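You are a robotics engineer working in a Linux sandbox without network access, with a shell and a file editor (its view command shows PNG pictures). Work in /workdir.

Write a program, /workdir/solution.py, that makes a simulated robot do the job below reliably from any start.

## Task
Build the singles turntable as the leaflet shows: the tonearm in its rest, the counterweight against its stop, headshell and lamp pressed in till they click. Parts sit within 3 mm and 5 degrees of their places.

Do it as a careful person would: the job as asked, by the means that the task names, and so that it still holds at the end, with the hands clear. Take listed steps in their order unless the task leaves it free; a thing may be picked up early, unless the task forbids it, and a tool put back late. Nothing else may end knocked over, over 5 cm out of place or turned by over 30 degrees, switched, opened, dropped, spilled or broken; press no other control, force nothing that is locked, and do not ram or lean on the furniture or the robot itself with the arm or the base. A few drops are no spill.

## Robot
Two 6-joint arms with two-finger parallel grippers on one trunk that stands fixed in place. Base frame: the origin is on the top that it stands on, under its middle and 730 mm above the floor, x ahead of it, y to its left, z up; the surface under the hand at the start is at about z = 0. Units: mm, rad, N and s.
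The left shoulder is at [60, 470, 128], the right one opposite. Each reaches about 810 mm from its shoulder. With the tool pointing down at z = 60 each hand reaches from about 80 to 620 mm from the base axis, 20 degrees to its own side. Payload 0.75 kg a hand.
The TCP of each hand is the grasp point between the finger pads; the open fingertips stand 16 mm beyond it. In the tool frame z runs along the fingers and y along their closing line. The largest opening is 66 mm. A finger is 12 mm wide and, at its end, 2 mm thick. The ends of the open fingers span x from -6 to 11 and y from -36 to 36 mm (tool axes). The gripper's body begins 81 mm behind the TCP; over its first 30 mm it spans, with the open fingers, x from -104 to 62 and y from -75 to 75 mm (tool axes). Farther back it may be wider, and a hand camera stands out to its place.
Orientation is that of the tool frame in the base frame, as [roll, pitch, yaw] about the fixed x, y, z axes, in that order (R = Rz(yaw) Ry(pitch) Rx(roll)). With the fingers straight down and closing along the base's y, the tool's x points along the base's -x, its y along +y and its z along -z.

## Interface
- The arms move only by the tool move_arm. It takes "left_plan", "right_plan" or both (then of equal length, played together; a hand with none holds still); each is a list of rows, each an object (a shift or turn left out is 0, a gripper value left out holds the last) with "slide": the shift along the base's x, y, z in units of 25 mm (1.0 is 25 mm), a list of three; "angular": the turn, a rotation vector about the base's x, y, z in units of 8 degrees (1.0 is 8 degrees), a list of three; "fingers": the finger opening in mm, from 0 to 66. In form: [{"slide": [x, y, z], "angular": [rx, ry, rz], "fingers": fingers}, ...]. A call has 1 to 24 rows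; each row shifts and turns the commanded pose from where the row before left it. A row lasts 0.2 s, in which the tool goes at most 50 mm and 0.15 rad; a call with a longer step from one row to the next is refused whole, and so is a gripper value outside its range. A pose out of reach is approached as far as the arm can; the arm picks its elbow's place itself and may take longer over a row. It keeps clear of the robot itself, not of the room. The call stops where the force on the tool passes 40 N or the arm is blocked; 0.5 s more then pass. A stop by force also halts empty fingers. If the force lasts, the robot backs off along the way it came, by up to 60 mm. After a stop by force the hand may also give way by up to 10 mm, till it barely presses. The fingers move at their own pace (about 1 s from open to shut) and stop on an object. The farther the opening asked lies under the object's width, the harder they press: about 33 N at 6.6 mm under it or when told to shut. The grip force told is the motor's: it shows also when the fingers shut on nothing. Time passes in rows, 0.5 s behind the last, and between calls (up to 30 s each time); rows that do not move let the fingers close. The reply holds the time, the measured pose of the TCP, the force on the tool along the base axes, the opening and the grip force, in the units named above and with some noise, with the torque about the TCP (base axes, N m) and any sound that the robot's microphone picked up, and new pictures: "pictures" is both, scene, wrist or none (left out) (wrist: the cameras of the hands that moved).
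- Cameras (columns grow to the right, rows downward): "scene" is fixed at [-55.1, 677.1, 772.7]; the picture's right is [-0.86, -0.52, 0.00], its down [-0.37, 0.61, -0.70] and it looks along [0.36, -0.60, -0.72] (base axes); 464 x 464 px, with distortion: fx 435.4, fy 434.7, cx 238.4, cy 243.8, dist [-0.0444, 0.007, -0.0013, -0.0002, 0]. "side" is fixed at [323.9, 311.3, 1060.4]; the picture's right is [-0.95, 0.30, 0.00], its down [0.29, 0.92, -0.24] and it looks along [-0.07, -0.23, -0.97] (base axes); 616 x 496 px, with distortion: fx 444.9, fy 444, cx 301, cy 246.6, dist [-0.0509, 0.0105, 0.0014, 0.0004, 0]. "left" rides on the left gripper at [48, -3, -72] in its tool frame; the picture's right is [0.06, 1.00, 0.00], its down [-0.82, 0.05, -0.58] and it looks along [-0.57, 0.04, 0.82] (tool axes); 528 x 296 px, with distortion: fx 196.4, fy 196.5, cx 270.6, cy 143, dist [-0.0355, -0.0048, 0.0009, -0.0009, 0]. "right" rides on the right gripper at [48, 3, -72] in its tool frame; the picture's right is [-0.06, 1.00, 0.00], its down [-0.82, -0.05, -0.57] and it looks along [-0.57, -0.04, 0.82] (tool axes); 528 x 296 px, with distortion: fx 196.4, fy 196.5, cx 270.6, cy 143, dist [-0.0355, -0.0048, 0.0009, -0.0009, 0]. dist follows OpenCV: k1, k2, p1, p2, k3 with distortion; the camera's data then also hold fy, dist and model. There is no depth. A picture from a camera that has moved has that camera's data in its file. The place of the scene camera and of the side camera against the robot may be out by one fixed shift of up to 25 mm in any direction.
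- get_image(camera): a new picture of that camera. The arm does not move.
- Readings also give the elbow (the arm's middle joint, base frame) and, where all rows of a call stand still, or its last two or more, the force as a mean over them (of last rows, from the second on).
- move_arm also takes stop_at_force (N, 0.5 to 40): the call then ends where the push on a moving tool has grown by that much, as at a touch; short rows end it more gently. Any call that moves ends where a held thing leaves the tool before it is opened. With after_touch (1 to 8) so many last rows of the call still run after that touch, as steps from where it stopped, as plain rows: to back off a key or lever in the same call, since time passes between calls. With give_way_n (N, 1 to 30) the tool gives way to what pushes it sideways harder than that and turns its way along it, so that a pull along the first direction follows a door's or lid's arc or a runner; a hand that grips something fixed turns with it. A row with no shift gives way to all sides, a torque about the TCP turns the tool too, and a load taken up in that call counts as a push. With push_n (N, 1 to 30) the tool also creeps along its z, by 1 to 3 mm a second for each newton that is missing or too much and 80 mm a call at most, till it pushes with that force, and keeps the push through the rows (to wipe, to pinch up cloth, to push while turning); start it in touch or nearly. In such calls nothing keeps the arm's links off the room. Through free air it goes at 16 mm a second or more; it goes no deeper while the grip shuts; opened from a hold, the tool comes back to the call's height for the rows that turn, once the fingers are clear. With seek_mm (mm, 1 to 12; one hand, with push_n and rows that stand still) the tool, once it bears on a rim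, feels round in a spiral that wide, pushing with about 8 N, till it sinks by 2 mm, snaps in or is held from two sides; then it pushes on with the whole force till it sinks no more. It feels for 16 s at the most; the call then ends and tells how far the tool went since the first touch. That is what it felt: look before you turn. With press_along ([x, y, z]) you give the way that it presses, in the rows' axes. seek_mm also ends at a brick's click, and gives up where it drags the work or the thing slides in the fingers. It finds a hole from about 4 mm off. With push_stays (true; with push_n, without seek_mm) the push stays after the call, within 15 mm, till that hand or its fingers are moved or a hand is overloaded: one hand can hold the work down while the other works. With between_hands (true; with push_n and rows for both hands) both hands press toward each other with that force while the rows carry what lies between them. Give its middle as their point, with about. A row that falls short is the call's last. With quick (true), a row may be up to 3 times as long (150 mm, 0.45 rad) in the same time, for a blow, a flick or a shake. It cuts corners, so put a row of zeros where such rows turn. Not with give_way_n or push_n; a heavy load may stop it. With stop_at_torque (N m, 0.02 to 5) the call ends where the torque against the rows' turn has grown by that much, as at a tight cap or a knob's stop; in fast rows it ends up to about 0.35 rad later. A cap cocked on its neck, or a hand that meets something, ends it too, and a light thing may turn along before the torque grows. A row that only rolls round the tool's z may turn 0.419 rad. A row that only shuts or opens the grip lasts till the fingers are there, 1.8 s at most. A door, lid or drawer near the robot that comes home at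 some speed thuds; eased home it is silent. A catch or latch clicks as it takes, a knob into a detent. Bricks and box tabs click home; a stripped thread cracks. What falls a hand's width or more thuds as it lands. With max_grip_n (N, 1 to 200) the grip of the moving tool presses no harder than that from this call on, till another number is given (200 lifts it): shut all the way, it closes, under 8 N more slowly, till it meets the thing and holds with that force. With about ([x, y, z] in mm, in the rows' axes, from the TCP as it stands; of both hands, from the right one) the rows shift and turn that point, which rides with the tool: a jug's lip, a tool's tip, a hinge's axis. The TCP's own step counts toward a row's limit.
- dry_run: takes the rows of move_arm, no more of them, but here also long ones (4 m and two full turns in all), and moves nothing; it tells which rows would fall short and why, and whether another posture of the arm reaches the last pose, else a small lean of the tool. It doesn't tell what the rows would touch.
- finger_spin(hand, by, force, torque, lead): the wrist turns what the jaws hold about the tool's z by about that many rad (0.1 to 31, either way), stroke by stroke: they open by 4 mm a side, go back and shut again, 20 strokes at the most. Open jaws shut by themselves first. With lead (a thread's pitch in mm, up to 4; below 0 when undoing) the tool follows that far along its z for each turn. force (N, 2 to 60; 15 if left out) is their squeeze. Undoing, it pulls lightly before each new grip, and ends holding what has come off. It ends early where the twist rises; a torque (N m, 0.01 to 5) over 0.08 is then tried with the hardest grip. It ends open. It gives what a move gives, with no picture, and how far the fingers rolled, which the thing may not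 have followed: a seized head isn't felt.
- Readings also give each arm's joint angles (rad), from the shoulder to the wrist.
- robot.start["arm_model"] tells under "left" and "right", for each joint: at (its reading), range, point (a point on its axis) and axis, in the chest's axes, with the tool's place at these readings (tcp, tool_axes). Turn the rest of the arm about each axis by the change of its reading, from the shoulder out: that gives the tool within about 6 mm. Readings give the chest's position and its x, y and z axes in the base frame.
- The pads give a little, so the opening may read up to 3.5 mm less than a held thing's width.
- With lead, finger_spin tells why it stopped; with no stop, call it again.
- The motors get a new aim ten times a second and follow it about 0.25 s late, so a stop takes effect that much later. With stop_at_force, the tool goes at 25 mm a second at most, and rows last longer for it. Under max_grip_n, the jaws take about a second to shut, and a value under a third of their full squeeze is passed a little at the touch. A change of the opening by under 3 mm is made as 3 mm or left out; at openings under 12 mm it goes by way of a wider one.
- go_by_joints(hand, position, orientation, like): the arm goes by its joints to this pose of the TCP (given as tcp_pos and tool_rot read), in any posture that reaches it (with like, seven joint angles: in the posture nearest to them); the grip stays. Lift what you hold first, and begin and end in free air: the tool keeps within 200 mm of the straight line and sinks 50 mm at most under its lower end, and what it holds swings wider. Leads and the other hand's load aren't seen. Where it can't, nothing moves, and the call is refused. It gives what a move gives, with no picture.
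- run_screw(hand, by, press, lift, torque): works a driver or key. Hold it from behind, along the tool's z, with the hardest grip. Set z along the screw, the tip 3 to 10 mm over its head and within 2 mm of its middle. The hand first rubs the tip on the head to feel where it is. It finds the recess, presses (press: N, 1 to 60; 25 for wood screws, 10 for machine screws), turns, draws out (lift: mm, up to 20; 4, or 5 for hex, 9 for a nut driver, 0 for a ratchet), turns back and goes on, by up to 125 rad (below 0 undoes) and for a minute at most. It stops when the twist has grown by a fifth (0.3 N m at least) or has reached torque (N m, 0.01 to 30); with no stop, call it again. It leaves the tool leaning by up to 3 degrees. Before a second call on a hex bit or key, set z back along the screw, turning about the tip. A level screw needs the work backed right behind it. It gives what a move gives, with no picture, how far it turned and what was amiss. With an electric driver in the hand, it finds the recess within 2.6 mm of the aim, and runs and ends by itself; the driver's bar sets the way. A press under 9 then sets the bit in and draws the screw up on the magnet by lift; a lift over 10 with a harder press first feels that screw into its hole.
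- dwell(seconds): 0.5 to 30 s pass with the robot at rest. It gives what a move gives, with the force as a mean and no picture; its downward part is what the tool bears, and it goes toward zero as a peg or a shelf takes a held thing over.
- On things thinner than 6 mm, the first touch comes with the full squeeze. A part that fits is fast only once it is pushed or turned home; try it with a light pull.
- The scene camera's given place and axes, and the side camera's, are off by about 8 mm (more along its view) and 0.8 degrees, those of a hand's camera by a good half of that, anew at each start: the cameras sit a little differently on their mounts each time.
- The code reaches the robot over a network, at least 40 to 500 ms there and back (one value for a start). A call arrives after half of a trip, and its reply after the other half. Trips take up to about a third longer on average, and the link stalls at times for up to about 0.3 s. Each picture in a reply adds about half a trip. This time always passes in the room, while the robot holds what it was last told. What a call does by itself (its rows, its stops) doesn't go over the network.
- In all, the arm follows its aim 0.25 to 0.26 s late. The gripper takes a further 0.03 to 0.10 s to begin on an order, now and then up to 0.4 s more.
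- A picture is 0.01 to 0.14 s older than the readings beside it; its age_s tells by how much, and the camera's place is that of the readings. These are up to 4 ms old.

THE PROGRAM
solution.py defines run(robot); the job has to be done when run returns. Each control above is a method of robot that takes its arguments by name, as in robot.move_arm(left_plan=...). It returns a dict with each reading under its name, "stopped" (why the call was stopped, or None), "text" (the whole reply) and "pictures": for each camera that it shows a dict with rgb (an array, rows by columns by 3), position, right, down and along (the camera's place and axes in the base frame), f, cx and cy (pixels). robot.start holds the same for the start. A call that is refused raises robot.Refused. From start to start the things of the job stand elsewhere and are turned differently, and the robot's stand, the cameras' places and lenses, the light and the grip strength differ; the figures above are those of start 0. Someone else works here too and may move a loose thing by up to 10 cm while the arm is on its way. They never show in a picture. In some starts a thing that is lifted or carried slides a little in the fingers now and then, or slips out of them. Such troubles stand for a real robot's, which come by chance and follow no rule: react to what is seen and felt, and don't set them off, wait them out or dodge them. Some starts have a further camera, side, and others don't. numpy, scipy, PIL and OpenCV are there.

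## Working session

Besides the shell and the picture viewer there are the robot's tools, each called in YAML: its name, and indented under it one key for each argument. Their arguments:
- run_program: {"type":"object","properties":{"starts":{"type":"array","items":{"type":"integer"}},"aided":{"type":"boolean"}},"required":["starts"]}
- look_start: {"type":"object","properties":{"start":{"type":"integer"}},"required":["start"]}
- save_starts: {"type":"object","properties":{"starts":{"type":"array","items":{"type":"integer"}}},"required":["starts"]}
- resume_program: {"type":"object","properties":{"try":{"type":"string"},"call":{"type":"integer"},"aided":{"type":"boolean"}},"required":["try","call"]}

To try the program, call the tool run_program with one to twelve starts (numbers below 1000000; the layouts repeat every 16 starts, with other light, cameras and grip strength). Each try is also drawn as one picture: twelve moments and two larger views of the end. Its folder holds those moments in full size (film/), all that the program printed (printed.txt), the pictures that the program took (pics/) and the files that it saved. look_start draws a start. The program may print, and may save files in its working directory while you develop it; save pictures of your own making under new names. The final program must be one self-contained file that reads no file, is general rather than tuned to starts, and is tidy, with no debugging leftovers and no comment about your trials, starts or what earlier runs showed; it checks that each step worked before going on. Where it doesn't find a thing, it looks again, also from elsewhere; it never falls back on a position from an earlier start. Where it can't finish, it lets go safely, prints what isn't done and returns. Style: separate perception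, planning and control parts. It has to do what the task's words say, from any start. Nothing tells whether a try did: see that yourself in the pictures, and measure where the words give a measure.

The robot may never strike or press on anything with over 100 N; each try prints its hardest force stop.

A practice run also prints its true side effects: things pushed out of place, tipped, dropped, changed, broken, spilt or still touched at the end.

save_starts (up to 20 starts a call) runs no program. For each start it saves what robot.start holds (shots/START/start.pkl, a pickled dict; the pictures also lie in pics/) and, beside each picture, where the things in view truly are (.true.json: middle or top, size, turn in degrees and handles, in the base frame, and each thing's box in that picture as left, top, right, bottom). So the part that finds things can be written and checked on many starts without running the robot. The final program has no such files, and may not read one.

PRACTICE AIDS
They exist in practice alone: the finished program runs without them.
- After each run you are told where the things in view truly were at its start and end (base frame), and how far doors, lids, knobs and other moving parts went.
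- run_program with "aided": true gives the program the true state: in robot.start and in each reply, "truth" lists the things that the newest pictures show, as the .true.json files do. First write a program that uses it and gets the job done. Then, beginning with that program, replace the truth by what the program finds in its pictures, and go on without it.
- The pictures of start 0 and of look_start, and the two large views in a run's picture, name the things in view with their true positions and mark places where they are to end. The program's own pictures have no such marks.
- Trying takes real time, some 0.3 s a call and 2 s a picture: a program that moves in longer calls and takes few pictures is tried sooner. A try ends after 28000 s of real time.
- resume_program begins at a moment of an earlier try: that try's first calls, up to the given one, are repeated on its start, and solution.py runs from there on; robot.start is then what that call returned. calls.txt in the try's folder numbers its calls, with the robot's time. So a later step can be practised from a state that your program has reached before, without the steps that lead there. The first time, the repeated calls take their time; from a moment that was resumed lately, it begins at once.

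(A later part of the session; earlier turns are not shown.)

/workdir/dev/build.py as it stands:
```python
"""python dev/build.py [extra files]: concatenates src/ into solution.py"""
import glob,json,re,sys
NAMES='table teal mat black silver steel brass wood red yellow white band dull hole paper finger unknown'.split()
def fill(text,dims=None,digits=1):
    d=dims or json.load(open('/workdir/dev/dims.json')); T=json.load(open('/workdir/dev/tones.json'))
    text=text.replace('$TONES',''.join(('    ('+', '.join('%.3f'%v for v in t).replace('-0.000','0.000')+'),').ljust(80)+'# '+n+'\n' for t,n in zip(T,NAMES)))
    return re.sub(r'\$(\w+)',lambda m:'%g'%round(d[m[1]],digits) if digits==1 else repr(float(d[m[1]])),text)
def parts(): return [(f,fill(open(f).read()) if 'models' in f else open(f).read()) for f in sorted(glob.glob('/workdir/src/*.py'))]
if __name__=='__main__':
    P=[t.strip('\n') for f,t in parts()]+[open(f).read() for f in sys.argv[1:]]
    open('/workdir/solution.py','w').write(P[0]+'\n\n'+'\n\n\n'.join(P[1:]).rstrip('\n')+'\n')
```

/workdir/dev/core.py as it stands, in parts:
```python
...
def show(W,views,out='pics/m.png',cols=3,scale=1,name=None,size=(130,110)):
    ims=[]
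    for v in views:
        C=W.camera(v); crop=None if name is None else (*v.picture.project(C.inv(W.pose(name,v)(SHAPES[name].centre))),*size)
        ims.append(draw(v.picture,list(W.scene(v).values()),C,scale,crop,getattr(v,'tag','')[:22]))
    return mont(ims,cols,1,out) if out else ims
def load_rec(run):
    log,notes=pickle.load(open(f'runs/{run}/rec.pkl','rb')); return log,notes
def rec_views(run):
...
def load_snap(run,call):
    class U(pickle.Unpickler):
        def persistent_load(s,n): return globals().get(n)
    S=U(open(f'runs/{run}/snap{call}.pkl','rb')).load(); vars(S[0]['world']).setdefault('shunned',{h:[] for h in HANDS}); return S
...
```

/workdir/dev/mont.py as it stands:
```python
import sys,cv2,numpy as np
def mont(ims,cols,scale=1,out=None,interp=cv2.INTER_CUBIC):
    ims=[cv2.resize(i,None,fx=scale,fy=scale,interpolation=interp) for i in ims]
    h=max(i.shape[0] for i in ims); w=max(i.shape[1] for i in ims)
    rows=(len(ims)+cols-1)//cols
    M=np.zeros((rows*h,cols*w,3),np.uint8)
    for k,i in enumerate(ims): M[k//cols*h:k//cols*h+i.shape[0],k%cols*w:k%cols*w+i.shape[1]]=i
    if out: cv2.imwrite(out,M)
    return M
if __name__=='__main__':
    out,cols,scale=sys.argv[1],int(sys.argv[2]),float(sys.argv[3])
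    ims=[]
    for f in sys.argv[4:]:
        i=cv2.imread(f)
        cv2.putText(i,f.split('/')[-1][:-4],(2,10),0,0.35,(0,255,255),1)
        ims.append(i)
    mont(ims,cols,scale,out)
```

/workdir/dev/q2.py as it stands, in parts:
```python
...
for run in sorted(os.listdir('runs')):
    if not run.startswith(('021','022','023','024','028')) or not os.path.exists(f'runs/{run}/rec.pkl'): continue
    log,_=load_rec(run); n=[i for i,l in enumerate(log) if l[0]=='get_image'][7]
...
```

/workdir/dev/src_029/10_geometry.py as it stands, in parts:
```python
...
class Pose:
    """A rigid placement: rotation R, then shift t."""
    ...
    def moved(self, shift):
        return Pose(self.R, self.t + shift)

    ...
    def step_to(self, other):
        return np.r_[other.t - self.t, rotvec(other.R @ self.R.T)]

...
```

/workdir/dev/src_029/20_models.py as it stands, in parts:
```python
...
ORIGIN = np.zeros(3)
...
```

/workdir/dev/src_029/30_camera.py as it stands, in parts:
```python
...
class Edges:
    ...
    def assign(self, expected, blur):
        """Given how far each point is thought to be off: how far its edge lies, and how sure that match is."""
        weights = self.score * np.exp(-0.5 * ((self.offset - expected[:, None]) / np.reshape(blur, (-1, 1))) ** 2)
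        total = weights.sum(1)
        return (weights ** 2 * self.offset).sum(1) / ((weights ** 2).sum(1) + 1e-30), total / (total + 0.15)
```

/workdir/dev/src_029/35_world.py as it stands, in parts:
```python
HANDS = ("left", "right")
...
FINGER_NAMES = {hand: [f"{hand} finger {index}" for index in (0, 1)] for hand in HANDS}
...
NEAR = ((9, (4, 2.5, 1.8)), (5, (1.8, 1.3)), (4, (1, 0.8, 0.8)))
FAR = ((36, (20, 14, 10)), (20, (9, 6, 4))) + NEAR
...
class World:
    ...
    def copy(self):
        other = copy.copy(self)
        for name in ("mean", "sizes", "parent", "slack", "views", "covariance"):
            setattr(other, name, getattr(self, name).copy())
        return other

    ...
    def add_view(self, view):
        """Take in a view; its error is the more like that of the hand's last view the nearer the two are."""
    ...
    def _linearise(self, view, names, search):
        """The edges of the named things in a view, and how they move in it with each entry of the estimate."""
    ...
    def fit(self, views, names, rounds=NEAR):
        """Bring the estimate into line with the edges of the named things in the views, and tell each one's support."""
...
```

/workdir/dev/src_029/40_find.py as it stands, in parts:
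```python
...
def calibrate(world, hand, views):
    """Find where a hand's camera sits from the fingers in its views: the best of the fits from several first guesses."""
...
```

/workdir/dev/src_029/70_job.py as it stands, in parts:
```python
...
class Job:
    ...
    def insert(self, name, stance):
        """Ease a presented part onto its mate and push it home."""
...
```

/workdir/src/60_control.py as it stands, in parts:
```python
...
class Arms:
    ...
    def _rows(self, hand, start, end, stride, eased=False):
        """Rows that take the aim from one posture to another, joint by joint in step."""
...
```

```bash
cd /workdir && ls dev/*.py | tr '\n' ' '; ls runs/031_start1002/snap* | tr '\n' ' '; cat > dev/c5.py <<'E'
# dev/c5.py run : mount, tool and joint estimates along the run
import sys; sys.path.insert(0,'/workdir/dev')
from core import *
run=sys.argv[1]
calls=sorted(int(f.split('snap')[1][:-4]) for f in glob.glob(f'runs/{run}/snap*.pkl'))
for c in calls[:int(sys.argv[2]) if len(sys.argv)>2 else 99]:
    S,extra=load_snap(run,c); W=S['world']; A=S['arms']
    for h in HANDS:
        d=A.mounts[h].step_to(W.mean[h,'mount']); t=Pose().step_to(W.mean[h,'tool']); sd=np.sqrt(np.diag(W.covariance)[W._rows((h,'mount'))])
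        print(c,extra[0][:4],extra[1][0][:4],h[0],'mount',d[:3],np.degrees(d[3:]),'sd',sd[:3],'tool',t[:3],np.degrees(t[3:]),'j',np.degrees(W.mean[h,'joints'][:6]).round(1))
E
export OMP_NUM_THREADS=1 OPENBLAS_NUM_THREADS=1; python dev/c5.py 031_start1002 18 | grep " l mount"; python dev/c5.py 031_start1002 18 | grep " r mount"
```

```text
dev/a1.py dev/a2.py dev/af.py dev/b1.py dev/b2.py dev/b3.py dev/ba.py dev/base.py dev/build.py dev/c1.py dev/core.py dev/cr.py dev/cr2.py dev/ctl0.py dev/dimfit.py dev/e1.py dev/e2.py dev/e_grip.py dev/e_joint.py dev/e_joint2.py dev/e_k.py dev/e_lag.py dev/e_lag2.py dev/e_lag3.py dev/ed.py dev/f1.py dev/f2.py dev/f3.py dev/f4.py dev/fing.py dev/fric.py dev/gt.py dev/hooks.py dev/j1.py dev/j2.py dev/j3.py dev/j4.py dev/j5.py dev/k1.py dev/k2.py dev/k3.py dev/kin0.py dev/ks.py dev/l1.py dev/l2.py dev/l3.py dev/l4.py dev/lint.py dev/mem.py dev/model0.py dev/mont.py dev/ortho.py dev/p1.py dev/p2.py dev/p3.py dev/peck.py dev/pmodel.py dev/q1.py dev/q2.py dev/q3.py dev/q4.py dev/q5.py dev/r1.py dev/r2.py dev/rec.py dev/s1.py dev/s2.py dev/s3.py dev/selfcheck.py dev/sol_021.py dev/sol_022.py dev/solution_030.py dev/t1.py dev/t2.py dev/t3.py dev/t4.py dev/t5.py dev/t6.py dev/t7.py dev/tones.py dev/trace.py dev/v1.py dev/v10.py dev/v11.py dev/v12.py dev/v13.py dev/v14.py dev/v15.py dev/v2.py dev/v3.py dev/v4.py dev/v5.py dev/v6.py dev/v7.py dev/v8.py dev/v9.py runs/031_start1002/snap119.pkl runs/031_start1002/snap150.pkl runs/031_start1002/snap169.pkl runs/031_start1002/snap188.pkl runs/031_start1002/snap203.pkl runs/031_start1002/snap221.pkl runs/031_start1002/snap227.pkl runs/031_start1002/snap24.pkl runs/031_start1002/snap248.pkl runs/031_start1002/snap264.pkl runs/031_start1002/snap278.pkl runs/031_start1002/snap293.pkl runs/031_start1002/snap313.pkl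 runs/031_start1002/snap336.pkl runs/031_start1002/snap362.pkl runs/031_start1002/snap38.pkl runs/031_start1002/snap390.pkl runs/031_start1002/snap410.pkl runs/031_start1002/snap430.pkl runs/031_start1002/snap450.pkl runs/031_start1002/snap472.pkl runs/031_start1002/snap493.pkl runs/031_start1002/snap507.pkl runs/031_start1002/snap530.pkl runs/031_start1002/snap65.pkl runs/031_start1002/snap665.pkl runs/031_start1002/snap80.pkl runs/031_start1002/snap801.pkl runs/031_start1002/snap839.pkl runs/031_start1002/snap95.pkl 24 fit hub l mount [-1.74 -5.26  0.59] [-0.54 -0.05  0.75] sd [0.17 0.37 0.29] tool [ 2.51  0.2  -2.01] [-0.45  0.12 -0.13] j [ 0.7  0.3 -1.3 -2.9 -0.4 -3.1]
38 pres hub l mount [-1.74 -5.24  0.59] [-0.54 -0.05  0.76] sd [0.17 0.37 0.29] tool [ 2.77  0.22 -2.07] [-0.42  0.12 -0.13] j [ 0.7  0.3 -1.4 -2.9 -0.4 -3.1]
65 fit plat l mount [-1.74 -5.25  0.59] [-0.54 -0.06  0.75] sd [0.17 0.37 0.29] tool [ 2.75  0.15 -2.08] [-0.43  0.1  -0.12] j [ 0.7  0.3 -1.4 -2.9 -0.3 -3.1]
80 pres plat l mount [-1.83 -5.38  0.48] [-0.58  0.04  0.74] sd [0.11 0.24 0.19] tool [ 3.71 -2.46 -5.52] [-0.1   0.25 -0.12] j [ 0.9  0.3 -0.8 -3.1 -1.3 -3. ]
95 fit adap l mount [-1.87 -5.95  0.51] [-0.82  0.04  0.58] sd [0.1  0.2  0.18] tool [ 3.61 -2.01 -6.43] [ 0.08  0.15 -0.1 ] j [ 0.9 -0.1 -0.4 -3.  -1.5 -2.8]
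119 fit adap l mount [-1.87 -5.86  0.56] [-0.77  0.03  0.63] sd [0.09 0.19 0.17] tool [ 3.8  -2.23 -6.49] [ 0.15  0.13 -0.09] j [ 0.9 -0.3 -0.4 -2.9 -1.5 -2.8]
150 fit adap l mount [-1.89 -5.6   0.65] [-0.63  0.03  0.72] sd [0.08 0.17 0.15] tool [ 4.13 -2.37 -7.18] [ 0.08  0.08 -0.07] j [ 0.8 -0.5 -0.2 -2.8 -1.6 -3. ]
169 pres adap l mount [-1.9  -5.54  0.67] [-0.6   0.03  0.76] sd [0.08 0.16 0.14] tool [ 4.01 -2.24 -8.47] [ 0.02  0.06 -0.08] j [ 0.8 -0.3 -0.3 -2.8 -1.8 -2.9]
188 fit tone l mount [-1.91 -5.5   0.68] [-0.58  0.04  0.78] sd [0.08 0.16 0.14] tool [ 3.96 -2.28 -8.6 ] [-0.02  0.05 -0.09] j [ 0.8 -0.2 -0.4 -2.8 -1.8 -3. ]
203 pres tone l mount [-1.91 -5.5   0.68] [-0.58  0.04  0.78] sd [0.08 0.16 0.14] tool [ 3.98 -2.21 -8.61] [-0.01  0.04 -0.09] j [ 0.8 -0.3 -0.4 -2.8 -1.8 -3. ]
221 fit tone l mount [-1.91 -5.5   0.68] [-0.58  0.04  0.78] sd [0.08 0.16 0.14] tool [ 3.98 -2.23 -8.59] [-0.01  0.04 -0.09] j [ 0.8 -0.3 -0.4 -2.8 -1.8 -3. ]
227 pres tone l mount [-1.92 -5.44  0.69] [-0.55  0.05  0.8 ] sd [0.07 0.15 0.13] tool [ 4.   -2.29 -8.81] [-0.07  0.02 -0.09] j [ 0.8 -0.2 -0.4 -2.8 -1.8 -3. ]
248 fit weig l mount [-1.92 -5.42  0.69] [-0.55  0.06  0.81] sd [0.07 0.15 0.13] tool [ 3.82 -2.35 -8.96] [-0.11  0.07 -0.09] j [ 0.8 -0.3 -0.3 -2.8 -1.9 -2.9]
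264 pres weig l mount [-1.92 -5.42  0.69] [-0.55  0.06  0.81] sd [0.07 0.15 0.13] tool [ 3.83 -2.34 -8.98] [-0.11  0.07 -0.09] j [ 0.8 -0.3 -0.3 -2.8 -1.9 -2.9]
278 fit head l mount [-1.92 -5.42  0.69] [-0.55  0.06  0.81] sd [0.07 0.15 0.13] tool [ 3.83 -2.35 -8.96] [-0.11  0.07 -0.09] j [ 0.8 -0.3 -0.2 -2.8 -1.9 -2.9]
293 pres head l mount [-1.92 -5.42  0.69] [-0.55  0.06  0.81] sd [0.07 0.15 0.13] tool [ 3.82 -2.37 -8.96] [-0.11  0.07 -0.09] j [ 0.8 -0.3 -0.2 -2.8 -1.9 -2.9]
313 fit lamp l mount [-1.92 -5.42  0.69] [-0.55  0.06  0.81] sd [0.07 0.15 0.13] tool [ 3.83 -2.4  -8.92] [-0.12  0.06 -0.09] j [ 0.8 -0.3 -0.3 -2.8 -1.9 -2.9]
336 pres lamp l mount [-1.93 -5.45  0.7 ] [-0.56  0.07  0.81] sd [0.07 0.14 0.13] tool [ 3.72 -2.34 -8.93] [-0.12  0.06 -0.08] j [ 0.8 -0.2 -0.2 -2.8 -1.9 -2.9]
24 fit hub r mount [ 2.62 -3.47 -1.43] [-0.56 -0.03  0.54] sd [0.17 0.33 0.27] tool [ 2.03  0.56 -0.13] [-0.32  0.16  0.05] j [ 0.6  0.2 -0.8 -3.6 -0.3  1.4]
38 pres hub r mount [ 2.62 -3.38 -1.44] [-0.54 -0.05  0.59] sd [0.1  0.23 0.17] tool [ 1.67  0.05 -1.2 ] [-0.06  0.01  0.06] j [ 0.7  0.1 -0.4 -3.7 -0.3  1.4]
65 fit plat r mount [ 2.72 -3.4  -1.38] [-0.54 -0.12  0.58] sd [0.09 0.18 0.15] tool [ 1.54  0.19 -0.72] [-0.13  0.11  0.04] j [ 0.7  0.1 -0.2 -3.7 -0.4  1.4]
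80 pres plat r mount [ 2.72 -3.4  -1.38] [-0.54 -0.12  0.58] sd [0.09 0.18 0.15] tool [ 1.45  0.22 -0.55] [-0.12  0.11  0.04] j [ 0.8  0.2 -0.2 -3.7 -0.3  1.4]
95 fit adap r mount [ 2.72 -3.4  -1.38] [-0.54 -0.12  0.58] sd [0.09 0.18 0.15] tool [ 1.52  0.22 -0.7 ] [-0.13  0.11  0.04] j [ 0.8  0.2 -0.2 -3.7 -0.3  1.4]
119 fit adap r mount [ 2.72 -3.38 -1.42] [-0.53 -0.1   0.59] sd [0.08 0.17 0.14] tool [ 1.45  0.05 -0.57] [-0.19  0.11  0.04] j [ 0.8  0.1 -0.1 -3.6 -0.3  1.5]
150 fit adap r mount [ 2.71 -3.36 -1.46] [-0.52 -0.09  0.59] sd [0.08 0.16 0.13] tool [ 1.5   0.01 -0.62] [-0.24  0.1   0.04] j [ 0.9  0.1 -0.  -3.6 -0.4  1.5]
169 pres adap r mount [ 2.68 -3.31 -1.5 ] [-0.5  -0.07  0.61] sd [0.07 0.14 0.11] tool [ 1.58  0.   -0.43] [-0.33  0.04  0.03] j [ 0.8 -0.  -0.1 -3.6 -0.5  1.6]
188 fit tone r mount [ 2.66 -3.25 -1.54] [-0.48 -0.04  0.64] sd [0.06 0.13 0.11] tool [ 1.73  0.08 -0.36] [-0.22  0.05  0.02] j [ 0.8  0.  -0.  -3.5 -0.4  1.5]
203 pres tone r mount [ 2.63 -3.26 -1.46] [-0.49 -0.04  0.63] sd [0.06 0.12 0.1 ] tool [ 1.8   0.07 -0.32] [-0.21  0.04  0.02] j [ 0.8  0.1 -0.2 -3.6 -0.4  1.6]
221 fit tone r mount [ 2.63 -3.31 -1.45] [-0.51 -0.05  0.62] sd [0.06 0.11 0.1 ] tool [ 1.75  0.18 -0.68] [-0.17  0.08  0.01] j [ 0.8  0.2 -0.2 -3.6 -0.4  1.6]
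227 pres tone r mount [ 2.63 -3.31 -1.45] [-0.51 -0.05  0.62] sd [0.06 0.11 0.1 ] tool [ 1.74  0.2  -0.68] [-0.17  0.08  0.01] j [ 0.8  0.2 -0.1 -3.6 -0.4  1.6]
248 fit weig r mount [ 2.62 -3.34 -1.45] [-0.52 -0.04  0.61] sd [0.05 0.11 0.09] tool [ 1.72  0.23 -0.65] [-0.15  0.08  0.  ] j [ 0.8  0.1 -0.1 -3.6 -0.4  1.6]
264 pres weig r mount [ 2.63 -3.33 -1.44] [-0.52 -0.05  0.62] sd [0.05 0.1  0.09] tool [ 1.68  0.17 -0.71] [-0.14  0.08  0.  ] j [ 0.8  0.2 -0.1 -3.6 -0.4  1.6]
278 fit head r mount [ 2.63 -3.34 -1.42] [-0.52 -0.05  0.61] sd [0.05 0.1  0.08] tool [ 1.68  0.22 -0.62] [-0.13  0.09 -0.  ] j [ 0.8  0.1 -0.1 -3.6 -0.3  1.6]
293 pres head r mount [ 2.61 -3.33 -1.38] [-0.52 -0.05  0.62] sd [0.05 0.09 0.08] tool [ 1.75  0.15 -1.13] [-0.13  0.09  0.01] j [ 0.8  0.2 -0.2 -3.6 -0.4  1.6]
313 fit lamp r mount [ 2.61 -3.34 -1.38] [-0.52 -0.05  0.62] sd [0.05 0.09 0.08] tool [ 1.76  0.16 -1.2 ] [-0.12  0.08  0.01] j [ 0.8  0.3 -0.2 -3.6 -0.4  1.6]
336 pres lamp r mount [ 2.61 -3.35 -1.38] [-0.53 -0.05  0.61] sd [0.04 0.09 0.08] tool [ 1.76  0.15 -1.3 ] [-0.12  0.09  0.01] j [ 0.8  0.3 -0.2 -3.6 -0.4  1.6]
```

```bash
cd /workdir && sed -n 80,140p dev/core.py; cat > dev/c6.py <<'E'
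# dev/c6.py run hand : calibration candidates
import sys; sys.path.insert(0,'/workdir/dev')
from core import *
run,hand=sys.argv[1:3]
W,V=rec_views(run); V=[v for v in V if v.call<24 and v.hand==hand][:4]
for v in V: W.add_view(v)
res=[]
for off in [ORIGIN,*itertools.product((-5,5),repeat=3),*itertools.product((-2,2),(-5,0,5),(-10,10))]:
    T=W.copy(); T.mean[hand,'mount']=W.mean[hand,'mount'].moved(off)
    s=T.fit(V,FINGER_NAMES[hand],FAR); d=W.mean[hand,'mount'].step_to(T.mean[hand,'mount'])
    print(off,d[:3],np.degrees(d[3:]),[f'{e.share:.2f}/{e.count:.0f}' for e in s.values()],round(sum(e.matched for e in s.values()),1))
    res.append((sum(e.matched for e in s.values()),T))
T=max(res[:9],key=lambda p:p[0])[1]
show(T,V[:2],cols=1,scale=2)
E
export OMP_NUM_THREADS=1 OPENBLAS_NUM_THREADS=1; python dev/c6.py 031_start1002 left
```

```text
    for c in calls:
        J.arms._read(next(J.log[m][2] for m in range(c-1,0,-1) if J.log[m][0]!='get_image' and isinstance(J.log[m][2],dict)))
        (h,p),=J.log[c][2]['pictures'].items(); v=View(h,Picture(p),J.arms.postures); v.tag=str(c); V.append(v)
    return V
[0. 0. 0.] [-2.62 -7.13 -0.58] [-0.76  0.27 -0.41] ['0.39/197', '0.67/243'] 239.0
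(-5, -5, -5) [-2.66 -7.45 -0.61] [-0.86  0.26 -0.55] ['0.40/197', '0.67/244'] 242.1
(-5, -5, 5) [-2.65 -7.39 -0.51] [-0.85  0.24 -0.51] ['0.40/196', '0.67/243'] 241.4
(-5, 5, -5) [-2.66 -6.98 -0.65] [-0.68  0.32 -0.37] ['0.39/197', '0.66/243'] 238.0
(-5, 5, 5) [-2.61 -6.89 -0.57] [-0.66  0.28 -0.32] ['0.39/196', '0.66/243'] 237.6
(5, -5, -5) [ 0.26 -9.04 -7.  ] [-0.54  0.18 -0.16] ['0.41/209', '0.81/238'] 279.4
(5, -5, 5) [-2.6  -7.34 -0.52] [-0.84  0.22 -0.49] ['0.40/197', '0.67/243'] 240.7
(5, 5, -5) [-2.6  -6.98 -0.58] [-0.71  0.27 -0.34] ['0.39/197', '0.67/244'] 238.7
(5, 5, 5) [-2.6  -6.88 -0.54] [-0.66  0.27 -0.31] ['0.39/196', '0.66/243'] 238.1
(-2, -5, -10) [ 0.24 -9.09 -7.06] [-0.57  0.21 -0.18] ['0.41/210', '0.81/239'] 279.2
(-2, -5, 10) [-2.64 -7.37 -0.51] [-0.84  0.23 -0.52] ['0.40/196', '0.67/243'] 241.0
(-2, 0, -10) [ 0.21 -9.03 -7.03] [-0.54  0.23 -0.16] ['0.41/210', '0.81/239'] 279.4
(-2, 0, 10) [-2.63 -7.1  -0.51] [-0.74  0.25 -0.41] ['0.39/195', '0.66/243'] 238.2
(-2, 5, -10) [ 0.22 -8.89 -7.05] [-0.48  0.24 -0.12] ['0.40/207', '0.81/238'] 276.3
(-2, 5, 10) [-2.64 -6.95 -0.54] [-0.67  0.27 -0.36] ['0.39/193', '0.66/243'] 235.8
(2, -5, -10) [ 0.26 -9.1  -7.03] [-0.57  0.19 -0.18] ['0.41/210', '0.81/239'] 279.6
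(2, -5, 10) [-2.6  -7.32 -0.44] [-0.86  0.22 -0.47] ['0.40/193', '0.67/243'] 239.1
(2, 0, -10) [ 0.27 -9.06 -7.04] [-0.55  0.19 -0.16] ['0.41/210', '0.81/239'] 279.0
(2, 0, 10) [-2.62 -7.11 -0.5 ] [-0.75  0.25 -0.41] ['0.39/193', '0.66/243'] 237.3
(2, 5, -10) [ 0.25 -8.99 -7.03] [-0.53  0.21 -0.14] ['0.41/210', '0.81/239'] 279.3
(2, 5, 10) [-2.61 -6.91 -0.49] [-0.67  0.26 -0.33] ['0.39/193', '0.66/243'] 235.3
```

View /workdir/pics/m.png

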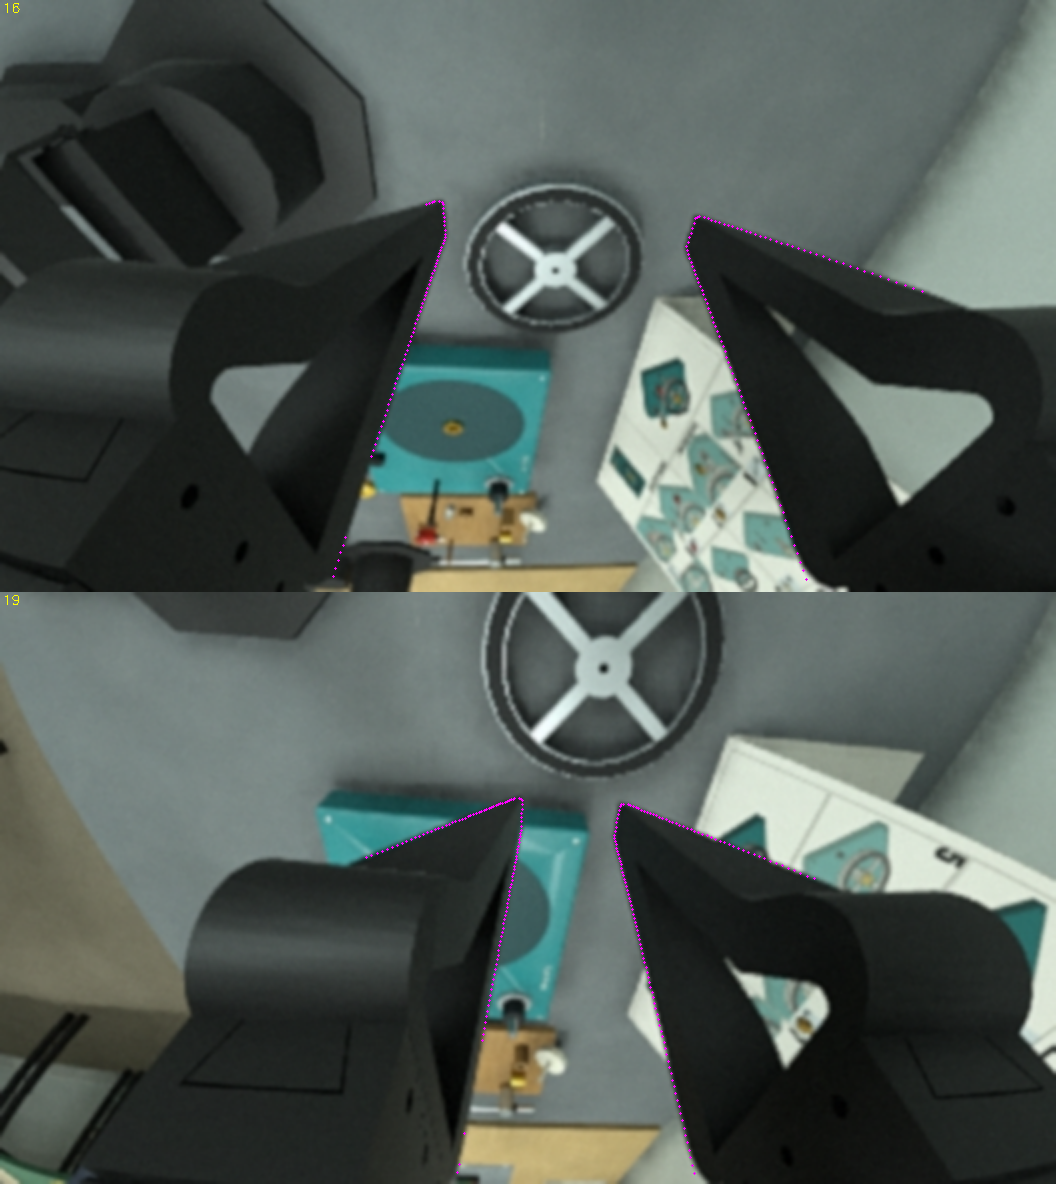

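```bash
cd /workdir && cat > dev/c7.py <<'E'
# dev/c7.py run hand x y z : finger edge residuals from one first guess
import sys; sys.path.insert(0,'/workdir/dev')
from core import *
run,hand=sys.argv[1:3]
W,V=rec_views(run); V=[v for v in V if v.call<24 and v.hand==hand][:4]
for v in V: W.add_view(v)
T=W.copy(); T.mean[hand,'mount']=W.mean[hand,'mount'].moved(list(map(float,sys.argv[3:6])))
s=T.fit(V,FINGER_NAMES[hand],FAR); d=W.mean[hand,'mount'].step_to(T.mean[hand,'mount']); print(d[:3],np.degrees(d[3:]),s)
ims=[]
for v in V:
    e,_=T._linearise(v,FINGER_NAMES[hand],5); off,sure=e.assign(np.zeros(len(e.owner)),2.5)
    im=cv2.resize(np.clip(v.picture.smooth[:,:,::-1]*1.5,0,255).astype(np.uint8),None,fx=2,fy=2,interpolation=cv2.INTER_CUBIC)
    for u,n,o,su in zip(e.pixel,e.normal,off,sure):
        p=np.round((u+.5)*2-.5).astype(int); q=np.round((u+n*o*5+.5)*2-.5).astype(int)
        if su>.3: cv2.line(im,tuple(p),tuple(q),(0,255,0) if abs(o)<.9 else (0,0,255),1)
        else: cv2.circle(im,tuple(p),1,(255,0,0),-1)
    cv2.putText(im,f'{v.tag} gap {v.postures[hand].gap}',(2,100),0,0.45,(0,255,255))
    ims.append(im[160:,200:950]); print(v.tag,v.postures[hand].gap)
mont(ims,2,1,'pics/m.png')
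E
export OMP_NUM_THREADS=1 OPENBLAS_NUM_THREADS=1; python dev/c7.py 031_start1002 left 0 -9 -7
for r in runs/028_* runs/029_*; do python dev/c5.py $(basename $r) 99 | tail -2 | cut -c1-150 | sed "s/^/$(basename $r) /" | sed 's/ sd \[[^]]*\]//'; done
```

```text
[ 0.24 -9.1  -6.99] [-0.57  0.2  -0.18] {'left finger 0': Support(share=np.float64(0.4100084370721565), count=np.float64(209.89999999999998)), 'left finger 1': Support(share=np.float64(0.809298956963304), count=np.float64(239.3))}
16 66.1
19 25.5
22 65.5
028_start128 256 pres lamp l mount [-6.9  -2.97  7.28] [-0.92 -0.19 -0.27] tool [1.54 0.38 0.04] [0.15 0.03 0.01] j [-0.4 -0.2  0.1  2.5  0.   
028_start128 256 pres lamp r mount [-6.15  3.75 -1.48] [-0.25  0.06 -0.  ] tool [ 1.71  0.21 -1.64] [-0.13  0.06 -0.19] j [ 1.2  0.6 -0.6 -2.2 
028_start129 255 pres lamp l mount [ 4.62  0.8  -5.78] [-0.15 -0.43  0.39] tool [ 1.21  0.26 -1.2 ] [0.24 0.21 0.04] j [-0.   0.3 -0.3  1.1  1.
028_start129 255 pres lamp r mount [ 2.73 -2.9  -2.45] [-0.28 -0.09  0.45] tool [ 1.86  0.6  -1.49] [0.03 0.05 0.01] j [ 1.5  0.7 -0.5 -4.   0.
028_start131 275 pres lamp l mount [ 5.43 -3.11 -0.8 ] [-0.48  0.02 -0.23] tool [ 1.47  0.55 -1.25] [0.24 0.05 0.06] j [ 1.8 -0.5  0.8 -4.4 -0.
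028_start131 275 pres lamp r mount [-7.05  3.31  3.89] [ 0.01 -0.13  0.11] tool [ 1.65  0.27 -1.22] [-0.14  0.17  0.02] j [ 1.   0.3 -0.4 -2.9 
028_start133 596 fit head l mount [ 3.28 -1.76 -9.15] [-0.12 -0.43 -0.08] tool [ 1.78  0.93 -2.15] [ 0.24 -0.15  0.05] j [-0.1 -0.6  1.4  0.5  
028_start133 596 fit head r mount [-4.47 -3.41  3.  ] [-0.13 -0.32  1.1 ] tool [  4.46  -2.2  -10.1 ] [ 0.18  0.05 -0.23] j [-1.5 -0.1  0.1  3.
028_start134 591 fit lamp l mount [-2.58 -1.   -2.92] [-0.18  0.35  0.32] tool [ 1.24  0.14 -1.76] [0.18 0.05 0.05] j [-0.2  0.3  0.3  0.6  0.7
028_start134 591 fit lamp r mount [-2.84 -4.33 -5.72] [-0.09  0.09 -0.2 ] tool [ 1.81  0.08 -2.11] [-0.07 -0.03  0.03] j [ 0.2  0.7 -0.5 -0.7  
028_start135 321 pres lamp l mount [-1.26 -2.12  2.62] [-0.5   0.14 -0.12] tool [ 1.17  0.26 -1.47] [ 0.08  0.13 -0.  ] j [-0.9  0.1  0.1  3.5 
028_start135 321 pres lamp r mount [-2.67 -0.32 11.49] [-0.54 -0.3   0.04] tool [ 1.79  0.05 -1.5 ] [-0.07  0.04  0.2 ] j [-0.4  0.9 -1.1  1.4 
028_start136 256 pres lamp l mount [ 1.76  0.08 -0.91] [-0.32 -0.06 -0.47] tool [ 1.89  0.35 -0.69] [ 0.22  0.1  -0.1 ] j [-0.2 -0.3  0.2 -1.6 
028_start136 256 pres lamp r mount [-5.13 -0.75  5.54] [0.4  0.08 0.21] tool [ 1.91  0.42 -1.73] [-0.01 -0.01 -0.11] j [-0.1  0.1  0.2 -2.3  2.
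028_start137 335 pres lamp l mount [-2.39  0.06 -1.77] [-0.37 -0.45  0.38] tool [ 1.29  0.18 -1.41] [0.22 0.04 0.02] j [ 0.9 -0.   0.1 -1.1  2.
028_start137 335 pres lamp r mount [-0.85  0.81  1.79] [-0.04 -0.25 -0.09] tool [ 1.49  0.04 -1.09] [-0.06  0.03 -0.06] j [ 0.2  0.3 -0.2  0.1 
028_start138 283 fit lamp l mount [-0.4  -0.83  2.77] [-0.02 -0.03 -0.08] tool [ 1.23  0.09 -2.89] [ 0.02  0.11 -0.06] j [ 0.9 -0.1  0.3 -2.9 -
028_start138 283 fit lamp r mount [-2.26  0.14 -0.4 ] [-0.35 -0.02 -0.38] tool [ 1.58  0.08 -1.46] [-0.13  0.13  0.02] j [ 0.9  0.6 -0.4 -3.7 -
028_start139 300 fit lamp l mount [-2.53  3.83  1.52] [ 0.27 -0.1   0.16] tool [ 1.3  -0.17 -1.67] [ 0.15  0.02 -0.26] j [-0.9  0.1  0.2  1.1 -
028_start139 300 fit lamp r mount [ 0.45 -0.52 -5.87] [0.28 0.01 0.52] tool [ 1.78  0.22 -1.59] [-0.13  0.05 -0.04] j [-0.8  0.2 -0.3  0.4  1.6
028_start140 317 pres lamp l mount [ 1.2  -3.04 -2.18] [-0.22 -0.02 -0.14] tool [ 1.42  0.28 -0.84] [0.2  0.14 0.14] j [-0.2 -0.3  0.5  0.8  1.
028_start140 317 pres lamp r mount [ 4.82 -2.   -1.01] [-0.01 -0.27  0.1 ] tool [ 1.8   0.15 -2.18] [-0.04  0.03  0.07] j [ 0.1  0.3 -0.1 -0.4 
028_start143 462 fit lamp l mount [ 1.71 -1.76  7.45] [-0.11 -0.13 -0.14] tool [ 1.37  0.11 -1.73] [0.13 0.04 0.16] j [ 0.1  0.2  0.  -0.7 -1.3
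028_start143 462 fit lamp r mount [ 2.02  4.39 -4.52] [-0.28 -0.33  0.65] tool [ 1.6   0.09 -2.38] [-0.11  0.08 -0.01] j [ 0.9  0.3  0.  -3.3 -
029_start133 270 pres lamp l mount [ 3.28 -1.62 -9.3 ] [-0.08 -0.41 -0.01] tool [ 1.32  0.81 -2.53] [ 0.05 -0.06  0.09] j [-0.1 -0.   0.5  0.4 
029_start133 270 pres lamp r mount [-1.76 -6.23 -5.5 ] [ 0.15 -0.28  0.28] tool [ 1.34  0.   -0.93] [-0.06  0.06 -0.18] j [-1.6 -0.7  0.6  3.7 
029_start134 281 pres lamp l mount [-2.65 -0.99 -2.72] [-0.18  0.36  0.33] tool [ 0.79  0.26 -0.94] [0.07 0.17 0.09] j [-0.2  0.1  0.2  0.5  0.
029_start134 281 pres lamp r mount [-2.81 -4.38 -5.7 ] [-0.11  0.08 -0.21] tool [ 1.91  0.2  -2.14] [-0.05 -0.03  0.05] j [ 0.1  0.7 -0.5 -0.8 
029_start144 261 pres lamp l mount [ 0.38  0.9  -4.69] [-0.39 -0.09 -0.39] tool [ 1.54  0.22 -1.64] [ 0.18 -0.02  0.01] j [-0.3  0.   0.2  2.4 
029_start144 261 pres lamp r mount [-6.32  0.02 -5.32] [ 0.03 -0.23 -0.18] tool [ 1.88  0.17 -2.35] [-0.07 -0.   -0.17] j [ 1.2  0.6 -0.6 -2.2 
029_start145 289 pres lamp l mount [-1.53 -0.89  5.18] [-0.06 -0.23 -0.21] tool [ 1.17  0.13 -1.16] [0.17 0.2  0.03] j [-0.1  0.3 -0.2  1.2  1.
029_start145 289 pres lamp r mount [-8.78 -2.42  1.55] [-0.23 -0.16  0.31] tool [ 1.71  0.23 -1.79] [-0.05  0.02 -0.03] j [ 1.6  0.8 -0.3 -4.  
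029_start146 245 pres lamp l mount [-3.6   1.06  5.12] [-0.55 -0.14 -0.35] tool [ 2.06  0.01 -1.99] [ 0.19 -0.12  0.06] j [ 1.3 -0.4  0.7 -2.7 
029_start146 245 pres lamp r mount [ 0.94  0.86 -4.79] [ 0.11 -0.08 -0.1 ] tool [ 2.08 -0.07 -3.28] [-0.06 -0.1   0.09] j [-0.1  0.   0.7  1.1 
029_start147 275 pres lamp l mount [-7.94  1.09  8.9 ] [-0.03 -0.32  0.25] tool [ 1.87  0.18 -1.86] [ 0.11 -0.01  0.1 ] j [ 1.8 -0.2  0.9 -4.4 
029_start147 275 pres lamp r mount [ 2.39 -4.83 -0.5 ] [-0.36 -0.68 -0.1 ] tool [ 1.82  0.05 -1.82] [-0.13  0.04  0.04] j [ 1.   0.4 -0.3 -2.9 
029_start148 333 pres lamp l mount [-13.42   1.12   5.84] [-0.98 -0.5  -0.48] tool [ 1.75  0.78 -1.1 ] [ 0.25 -0.07 -0.11] j [ 1.9  0.   0.5 -6
029_start148 333 pres lamp r mount [-4.53  0.2  -1.68] [ 0.33 -0.46  0.12] tool [ 1.85  0.14 -2.18] [-0.1   0.06  0.09] j [ 0.3  0.4 -0.3 -2.4 
029_start151 328 pres lamp l mount [ 4.5  -1.92  2.43] [-0.68 -0.19 -0.18] tool [ 0.94  0.01 -1.35] [0.07 0.13 0.02] j [-0.9  0.   0.2  3.5 -1.
029_start151 328 pres lamp r mount [-4.55  0.81  1.57] [ 0.46 -0.07  0.29] tool [ 1.85  0.17 -1.6 ] [-0.06  0.08  0.17] j [-0.4  0.8 -1.1  1.4 
029_start153 361 pres lamp l mount [-2.98  1.27  9.93] [-0.58 -0.5  -0.05] tool [ 1.56  0.25 -1.44] [0.2  0.03 0.04] j [ 0.9  0.1  0.1 -1.1  2.
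029_start153 361 pres lamp r mount [-5.23  1.24  1.45] [ 0.24 -0.06 -0.32] tool [ 1.77  0.1  -1.79] [-0.12 -0.01 -0.05] j [ 0.2  0.4 -0.1  0.2 
029_start155 256 pres lamp l mount [-1.61 -2.31 -1.88] [-0.1   0.06  0.04] tool [ 1.11  0.09 -0.51] [ 0.2   0.11 -0.25] j [-0.9  0.2  0.2  1.2 
029_start155 256 pres lamp r mount [-3.19 -2.12  1.06] [ 0.05 -0.26 -0.1 ] tool [ 1.91  0.02 -2.24] [-0.21  0.03 -0.07] j [-0.8  0.4 -0.3  0.4 
029_start157 338 pres lamp l mount [-4.34  0.93  1.21] [-0.01  0.2  -0.01] tool [ 1.77  0.82 -1.23] [ 0.49 -0.06 -0.15] j [ 0.3 -0.7  0.4 -0.1 
029_start157 338 pres lamp r mount [-3.63 -1.62 -1.77] [-0.   -0.37  0.31] tool [ 2.05  0.35 -2.33] [ 0.02 -0.1   0.18] j [-1.1  0.4  0.2  3.6 
029_start159 255 pres lamp l mount [-0.57  0.91  7.18] [-0.38 -0.2  -0.62] tool [ 1.03  0.16 -0.93] [0.07 0.22 0.15] j [ 0.1  0.2 -0.1 -0.9 -1.
029_start159 255 pres lamp r mount [-5.08  3.44  7.32] [ 0.38 -0.6  -0.4 ] tool [ 1.52  0.15 -1.84] [-0.11  0.21  0.04] j [ 0.9  0.2  0.1 -3.3 
```

View /workdir/pics/m.png

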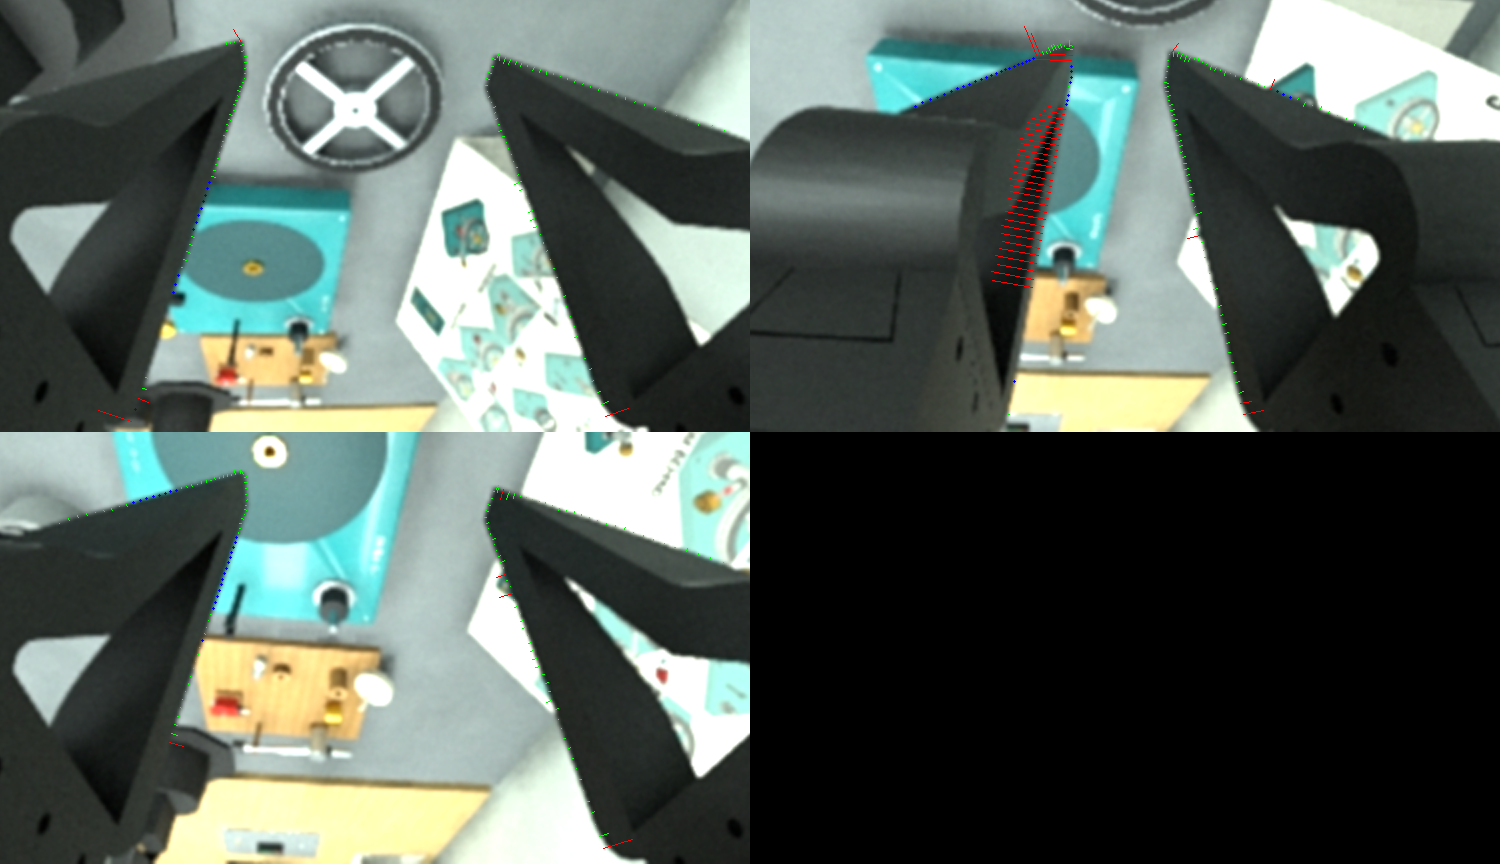

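```bash
cd /workdir && grep -n -A19 "^TONES" solution.py | cut -c1-120; ls runs/*/rec.pkl | wc -l; ls -d runs/0[12]*/rec.pkl | sed 's/runs\///; s/\/rec.pkl//' | tr '\n' ' '; cat dev/c1.py | head -40; df -h /workdir | tail -1
```

```text
406:TONES = np.array([
407-    (4.705, -0.082, -0.085, 0.166, 0.001, 0.017, 0.000, 0.004, 0.017),          # table
408-    (4.560, -0.687, -0.397, 0.386, 0.072, 0.116, 0.031, 0.061, 0.018),          # teal
409-    (4.374, -0.373, -0.246, 0.152, 0.035, 0.059, 0.018, 0.029, 0.018),          # mat
410-    (3.847, -0.122, -0.097, 0.320, 0.058, 0.104, 0.025, 0.058, 0.027),          # black
411-    (4.808, -0.080, -0.074, 0.396, 0.007, 0.044, 0.000, 0.040, 0.032),          # silver
412-    (4.769, -0.069, -0.013, 0.327, 0.022, 0.064, 0.005, 0.072, 0.043),          # steel
413-    (4.366, 0.209, 1.011, 0.393, -0.096, 0.079, -0.274, 0.139, 0.166),          # brass
414-    (4.774, 0.168, 0.391, 0.190, -0.005, 0.023, -0.018, 0.042, 0.043),          # wood
415-    (4.534, 0.775, 0.451, 0.433, -0.145, 0.151, -0.166, 0.072, 0.052),          # red
416-    (4.682, 0.168, 1.236, 0.237, -0.014, 0.021, -0.100, 0.105, 0.185),          # yellow
417-    (5.175, -0.023, 0.028, 0.237, 0.001, 0.019, -0.012, 0.008, 0.022),          # white
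418-    (5.166, -0.007, 0.121, 0.217, -0.001, 0.023, -0.027, 0.005, 0.036),         # band
419-    (4.400, -0.085, -0.080, 0.380, 0.007, 0.035, 0.000, 0.020, 0.028),          # dull
420-    (3.410, 0.243, 0.639, 0.324, -0.037, 0.104, -0.015, 0.229, 0.165),          # hole
421-    (5.155, -0.055, -0.023, 0.283, 0.050, 0.069, 0.023, 0.038, 0.021),          # paper
422-    (3.535, -0.062, -0.029, 0.262, -0.008, 0.044, -0.009, 0.036, 0.036),        # finger
423-    (4.736, 0.000, 0.000, 1.000, 0.000, 0.500, 0.000, 0.000, 0.500),            # unknown
424-])
425-TONE_MEAN = TONES[:, :3]
80
011_start2 012_start4 013_start4 017_start2 017_start4 018_start4 019_start4 020_start2 021_start0 021_start1 021_start10 021_start11 021_start14 021_start15 021_start3 021_start5 021_start7 021_start9 022_start0 022_start1 022_start10 022_start11 022_start12 022_start14 022_start2 022_start3 022_start5 022_start6 023_start100 023_start101 023_start103 023_start104 023_start105 023_start106 023_start109 023_start110 023_start111 023_start97 023_start98 023_start99 024_start112 024_start113 024_start114 024_start115 024_start117 024_start118 024_start119 024_start122 024_start123 024_start124 024_start125 024_start126 026_start112 027_start99 028_start128 028_start129 028_start131 028_start133 028_start134 028_start135 028_start136 028_start137 028_start138 028_start139 028_start140 028_start143 029_start133 029_start134 029_start144 029_start145 029_start146 029_start147 029_start148 029_start151 029_start153 029_start155 029_start157 029_start159 from core import *
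import re
np.set_printoptions(precision=1)
def nominal(n): p=PARTS[n]; return p.seat if p.mate=='plinth' else nominal(p.mate)@p.seat
out={n:[] for n in PARTS}
for run in sorted(glob.glob('runs/'+sys.argv[1]+'_*')):
    run=run[5:]; calls=sorted(int(re.findall(r'\d+',f)[-1]) for f in glob.glob(f'runs/{run}/snap*.pkl')); seen=set()
    for c in calls:
        S,ex=load_snap(run,c); W=S['world']
        for n in S['seated']:
            key=(n,len(S['seated']))
            if key in seen or W.parent.get(n)!='plinth' or len(S['seated'])-list(PARTS).index(n) not in ((2,3) if n!='tonearm' else (1,2,3)): continue
            seen.add(key); P=W.mean[n]; N=nominal(n); ax=P.R[:,2]*np.sign(P.R[:,2]@N.R[:,2])
            out[n].append(np.r_[P.t-N.t,np.degrees(np.cross(N.R[:,2],ax)),len(S['seated'])])
for n,v in out.items():
    v=np.array(v).reshape(-1,7)
    for k in np.unique(v[:,6]): w=v[v[:,6]==k,:6]; print(n,int(k),len(w),'med',np.median(w,0),'sd',w.std(0))
/dev/vda        252G   19G   63G  24% /
```

```bash
cd /workdir && cat > dev/c8.py <<'E'
# caches the sweep views and the final camera estimate of each recorded run
import sys; sys.path.insert(0,'/workdir/dev')
from core import *
out={}
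for f in sorted(glob.glob('runs/0[23]*/rec.pkl')):
    run=f.split('/')[1]
    if run<'022' or run[:3] in ('026','027'): continue
    try:
        log,_=load_rec(run)
        calls=sorted(int(f.split('snap')[1][:-4]) for f in glob.glob(f'runs/{run}/snap*.pkl'))
        S,_=load_snap(run,calls[-1]); W=S['world']
        first=calls[0]
        out[run]=dict(log=log[:first+1],ref={h:(W.mean[h,'mount'].t.copy(),W.mean[h,'tool'].t.copy()) for h in HANDS})
        for n,k,r in out[run]['log'][:1]:
            r['pictures']={h:r['pictures'][h] for h in HANDS}
        print(run,first,end='; ',flush=True)
    except Exception as e: print(run,'ERR',e)
pickle.dump(out,open('dev/cal.pkl','wb'))
E
export OMP_NUM_THREADS=1 OPENBLAS_NUM_THREADS=1; time python dev/c8.py; ls -la dev/cal.pkl
```

```text
022_start0 24; 022_start1 24; 022_start10 24; 022_start11 25; 022_start12 24; 022_start14 24; 022_start2 24; 022_start3 24; 022_start5 24; 022_start6 25; 023_start100 25; 023_start101 24; 023_start103 24; 023_start104 24; 023_start105 25; 023_start106 24; 023_start109 24; 023_start110 24; 023_start111 25; 023_start97 24; 023_start98 24; 023_start99 24; 024_start112 24; 024_start113 24; 024_start114 24; 024_start115 24; 024_start117 24; 024_start118 24; 024_start119 25; 024_start122 24; 024_start123 25; 024_start124 24; 024_start125 24; 024_start126 24; 028_start128 24; 028_start129 24; 028_start131 24; 028_start133 24; 028_start134 25; 028_start135 24; 028_start136 24; 028_start137 24; 028_start138 24; 028_start139 25; 028_start140 24; 028_start143 25; 029_start133 24; 029_start134 25; 029_start144 24; 029_start145 24; 029_start146 24; 029_start147 24; 029_start148 25; 029_start151 24; 029_start153 25; 029_start155 24; 029_start157 24; 029_start159 25; 031_start1002 24; 031_start1005 24;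 -rw-r--r-- 1 agent agent 286533390 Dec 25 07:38 dev/cal.pkl
real	0m9.631s
user	0m1.687s
sys	0m1.057s
```

```bash
cd /workdir && cat > dev/c9.py <<'E'
# calibration bench: dev/c9.py part(0/1) mode
import sys; sys.path.insert(0,'/workdir/dev')
from core import *
import core
D=pickle.load(open('dev/cal.pkl','rb')); part=int(sys.argv[1]); mode=sys.argv[2]
TYP=np.array([1.6,0.2,-1.6]); rng=np.random.default_rng(0); rows=[]
for i,(run,d) in enumerate(D.items()):
    if i%2!=part: continue
    core.load_rec=lambda run:(d['log'],None)
    W,V=core.rec_views(run)
    for h in HANDS:
        vs=[v for v in V if v.hand==h]; T0=W.copy()
        for v in vs: T0.add_view(v)
        ref=d['ref'][h][0]+d['ref'][h][1]-TYP
        if mode=='full':
            T=T0.copy(); t=time.time(); calibrate(T,h,vs); e=T.mean[h,'mount'].t-ref; s=T.copy().fit(vs,FINGER_NAMES[h],NEAR[-1:])
            print(run,h[0],'true off',ref-W.mean[h,'mount'].t,'err',e,'%.1f'%np.linalg.norm(e),[f'{x.share:.2f}' for x in s.values()],'%.1fs'%(time.time()-t),'BAD'*int(np.linalg.norm(e)>3.5),flush=True)
        else:
            errs=[]
            for k in range(6):
                off=rng.normal(0,4,3)+rng.normal(0,6)*np.array([-.57,0,.82])
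                T=T0.copy(); T.mean[h,'mount']=Pose(T.mean[h,'mount'].R,ref+off); T.fit(vs,FINGER_NAMES[h],FAR)
                errs.append(np.linalg.norm(T.mean[h,'mount'].t-ref))
            print(run,h[0],np.round(errs,1),'BAD'*int(sum(e>3.5 for e in errs)),flush=True)
E
export OMP_NUM_THREADS=1 OPENBLAS_NUM_THREADS=1; (python dev/c9.py 0 basin > /tmp/b0.txt & python dev/c9.py 1 basin > /tmp/b1.txt; wait); cat /tmp/b0.txt /tmp/b1.txt | grep BAD; cat /tmp/b?.txt | wc -l; cat /tmp/b?.txt | grep -o BAD | wc -l
```

```text
022_start10 l [0.3 0.3 0.3 8.6 8.9 2.5] BADBAD
024_start123 r [0.3 0.3 4.8 0.3 0.3 0.3] BAD
028_start134 r [0.4 5.7 0.4 0.4 0.4 0.4] BAD
028_start138 l [1.3 1.3 5.9 1.3 1.3 1.4] BAD
031_start1002 l [1.2 1.2 9.4 9.5 1.2 9.6] BADBADBAD
022_start6 r [11.6  0.6  0.5  0.6  0.6  0.6] BAD
028_start139 r [ 0.4  0.4  0.4  0.4 11.3  0.4] BAD
029_start155 l [1.2 1.3 8.6 1.2 1.3 1.2] BAD
120
11
```

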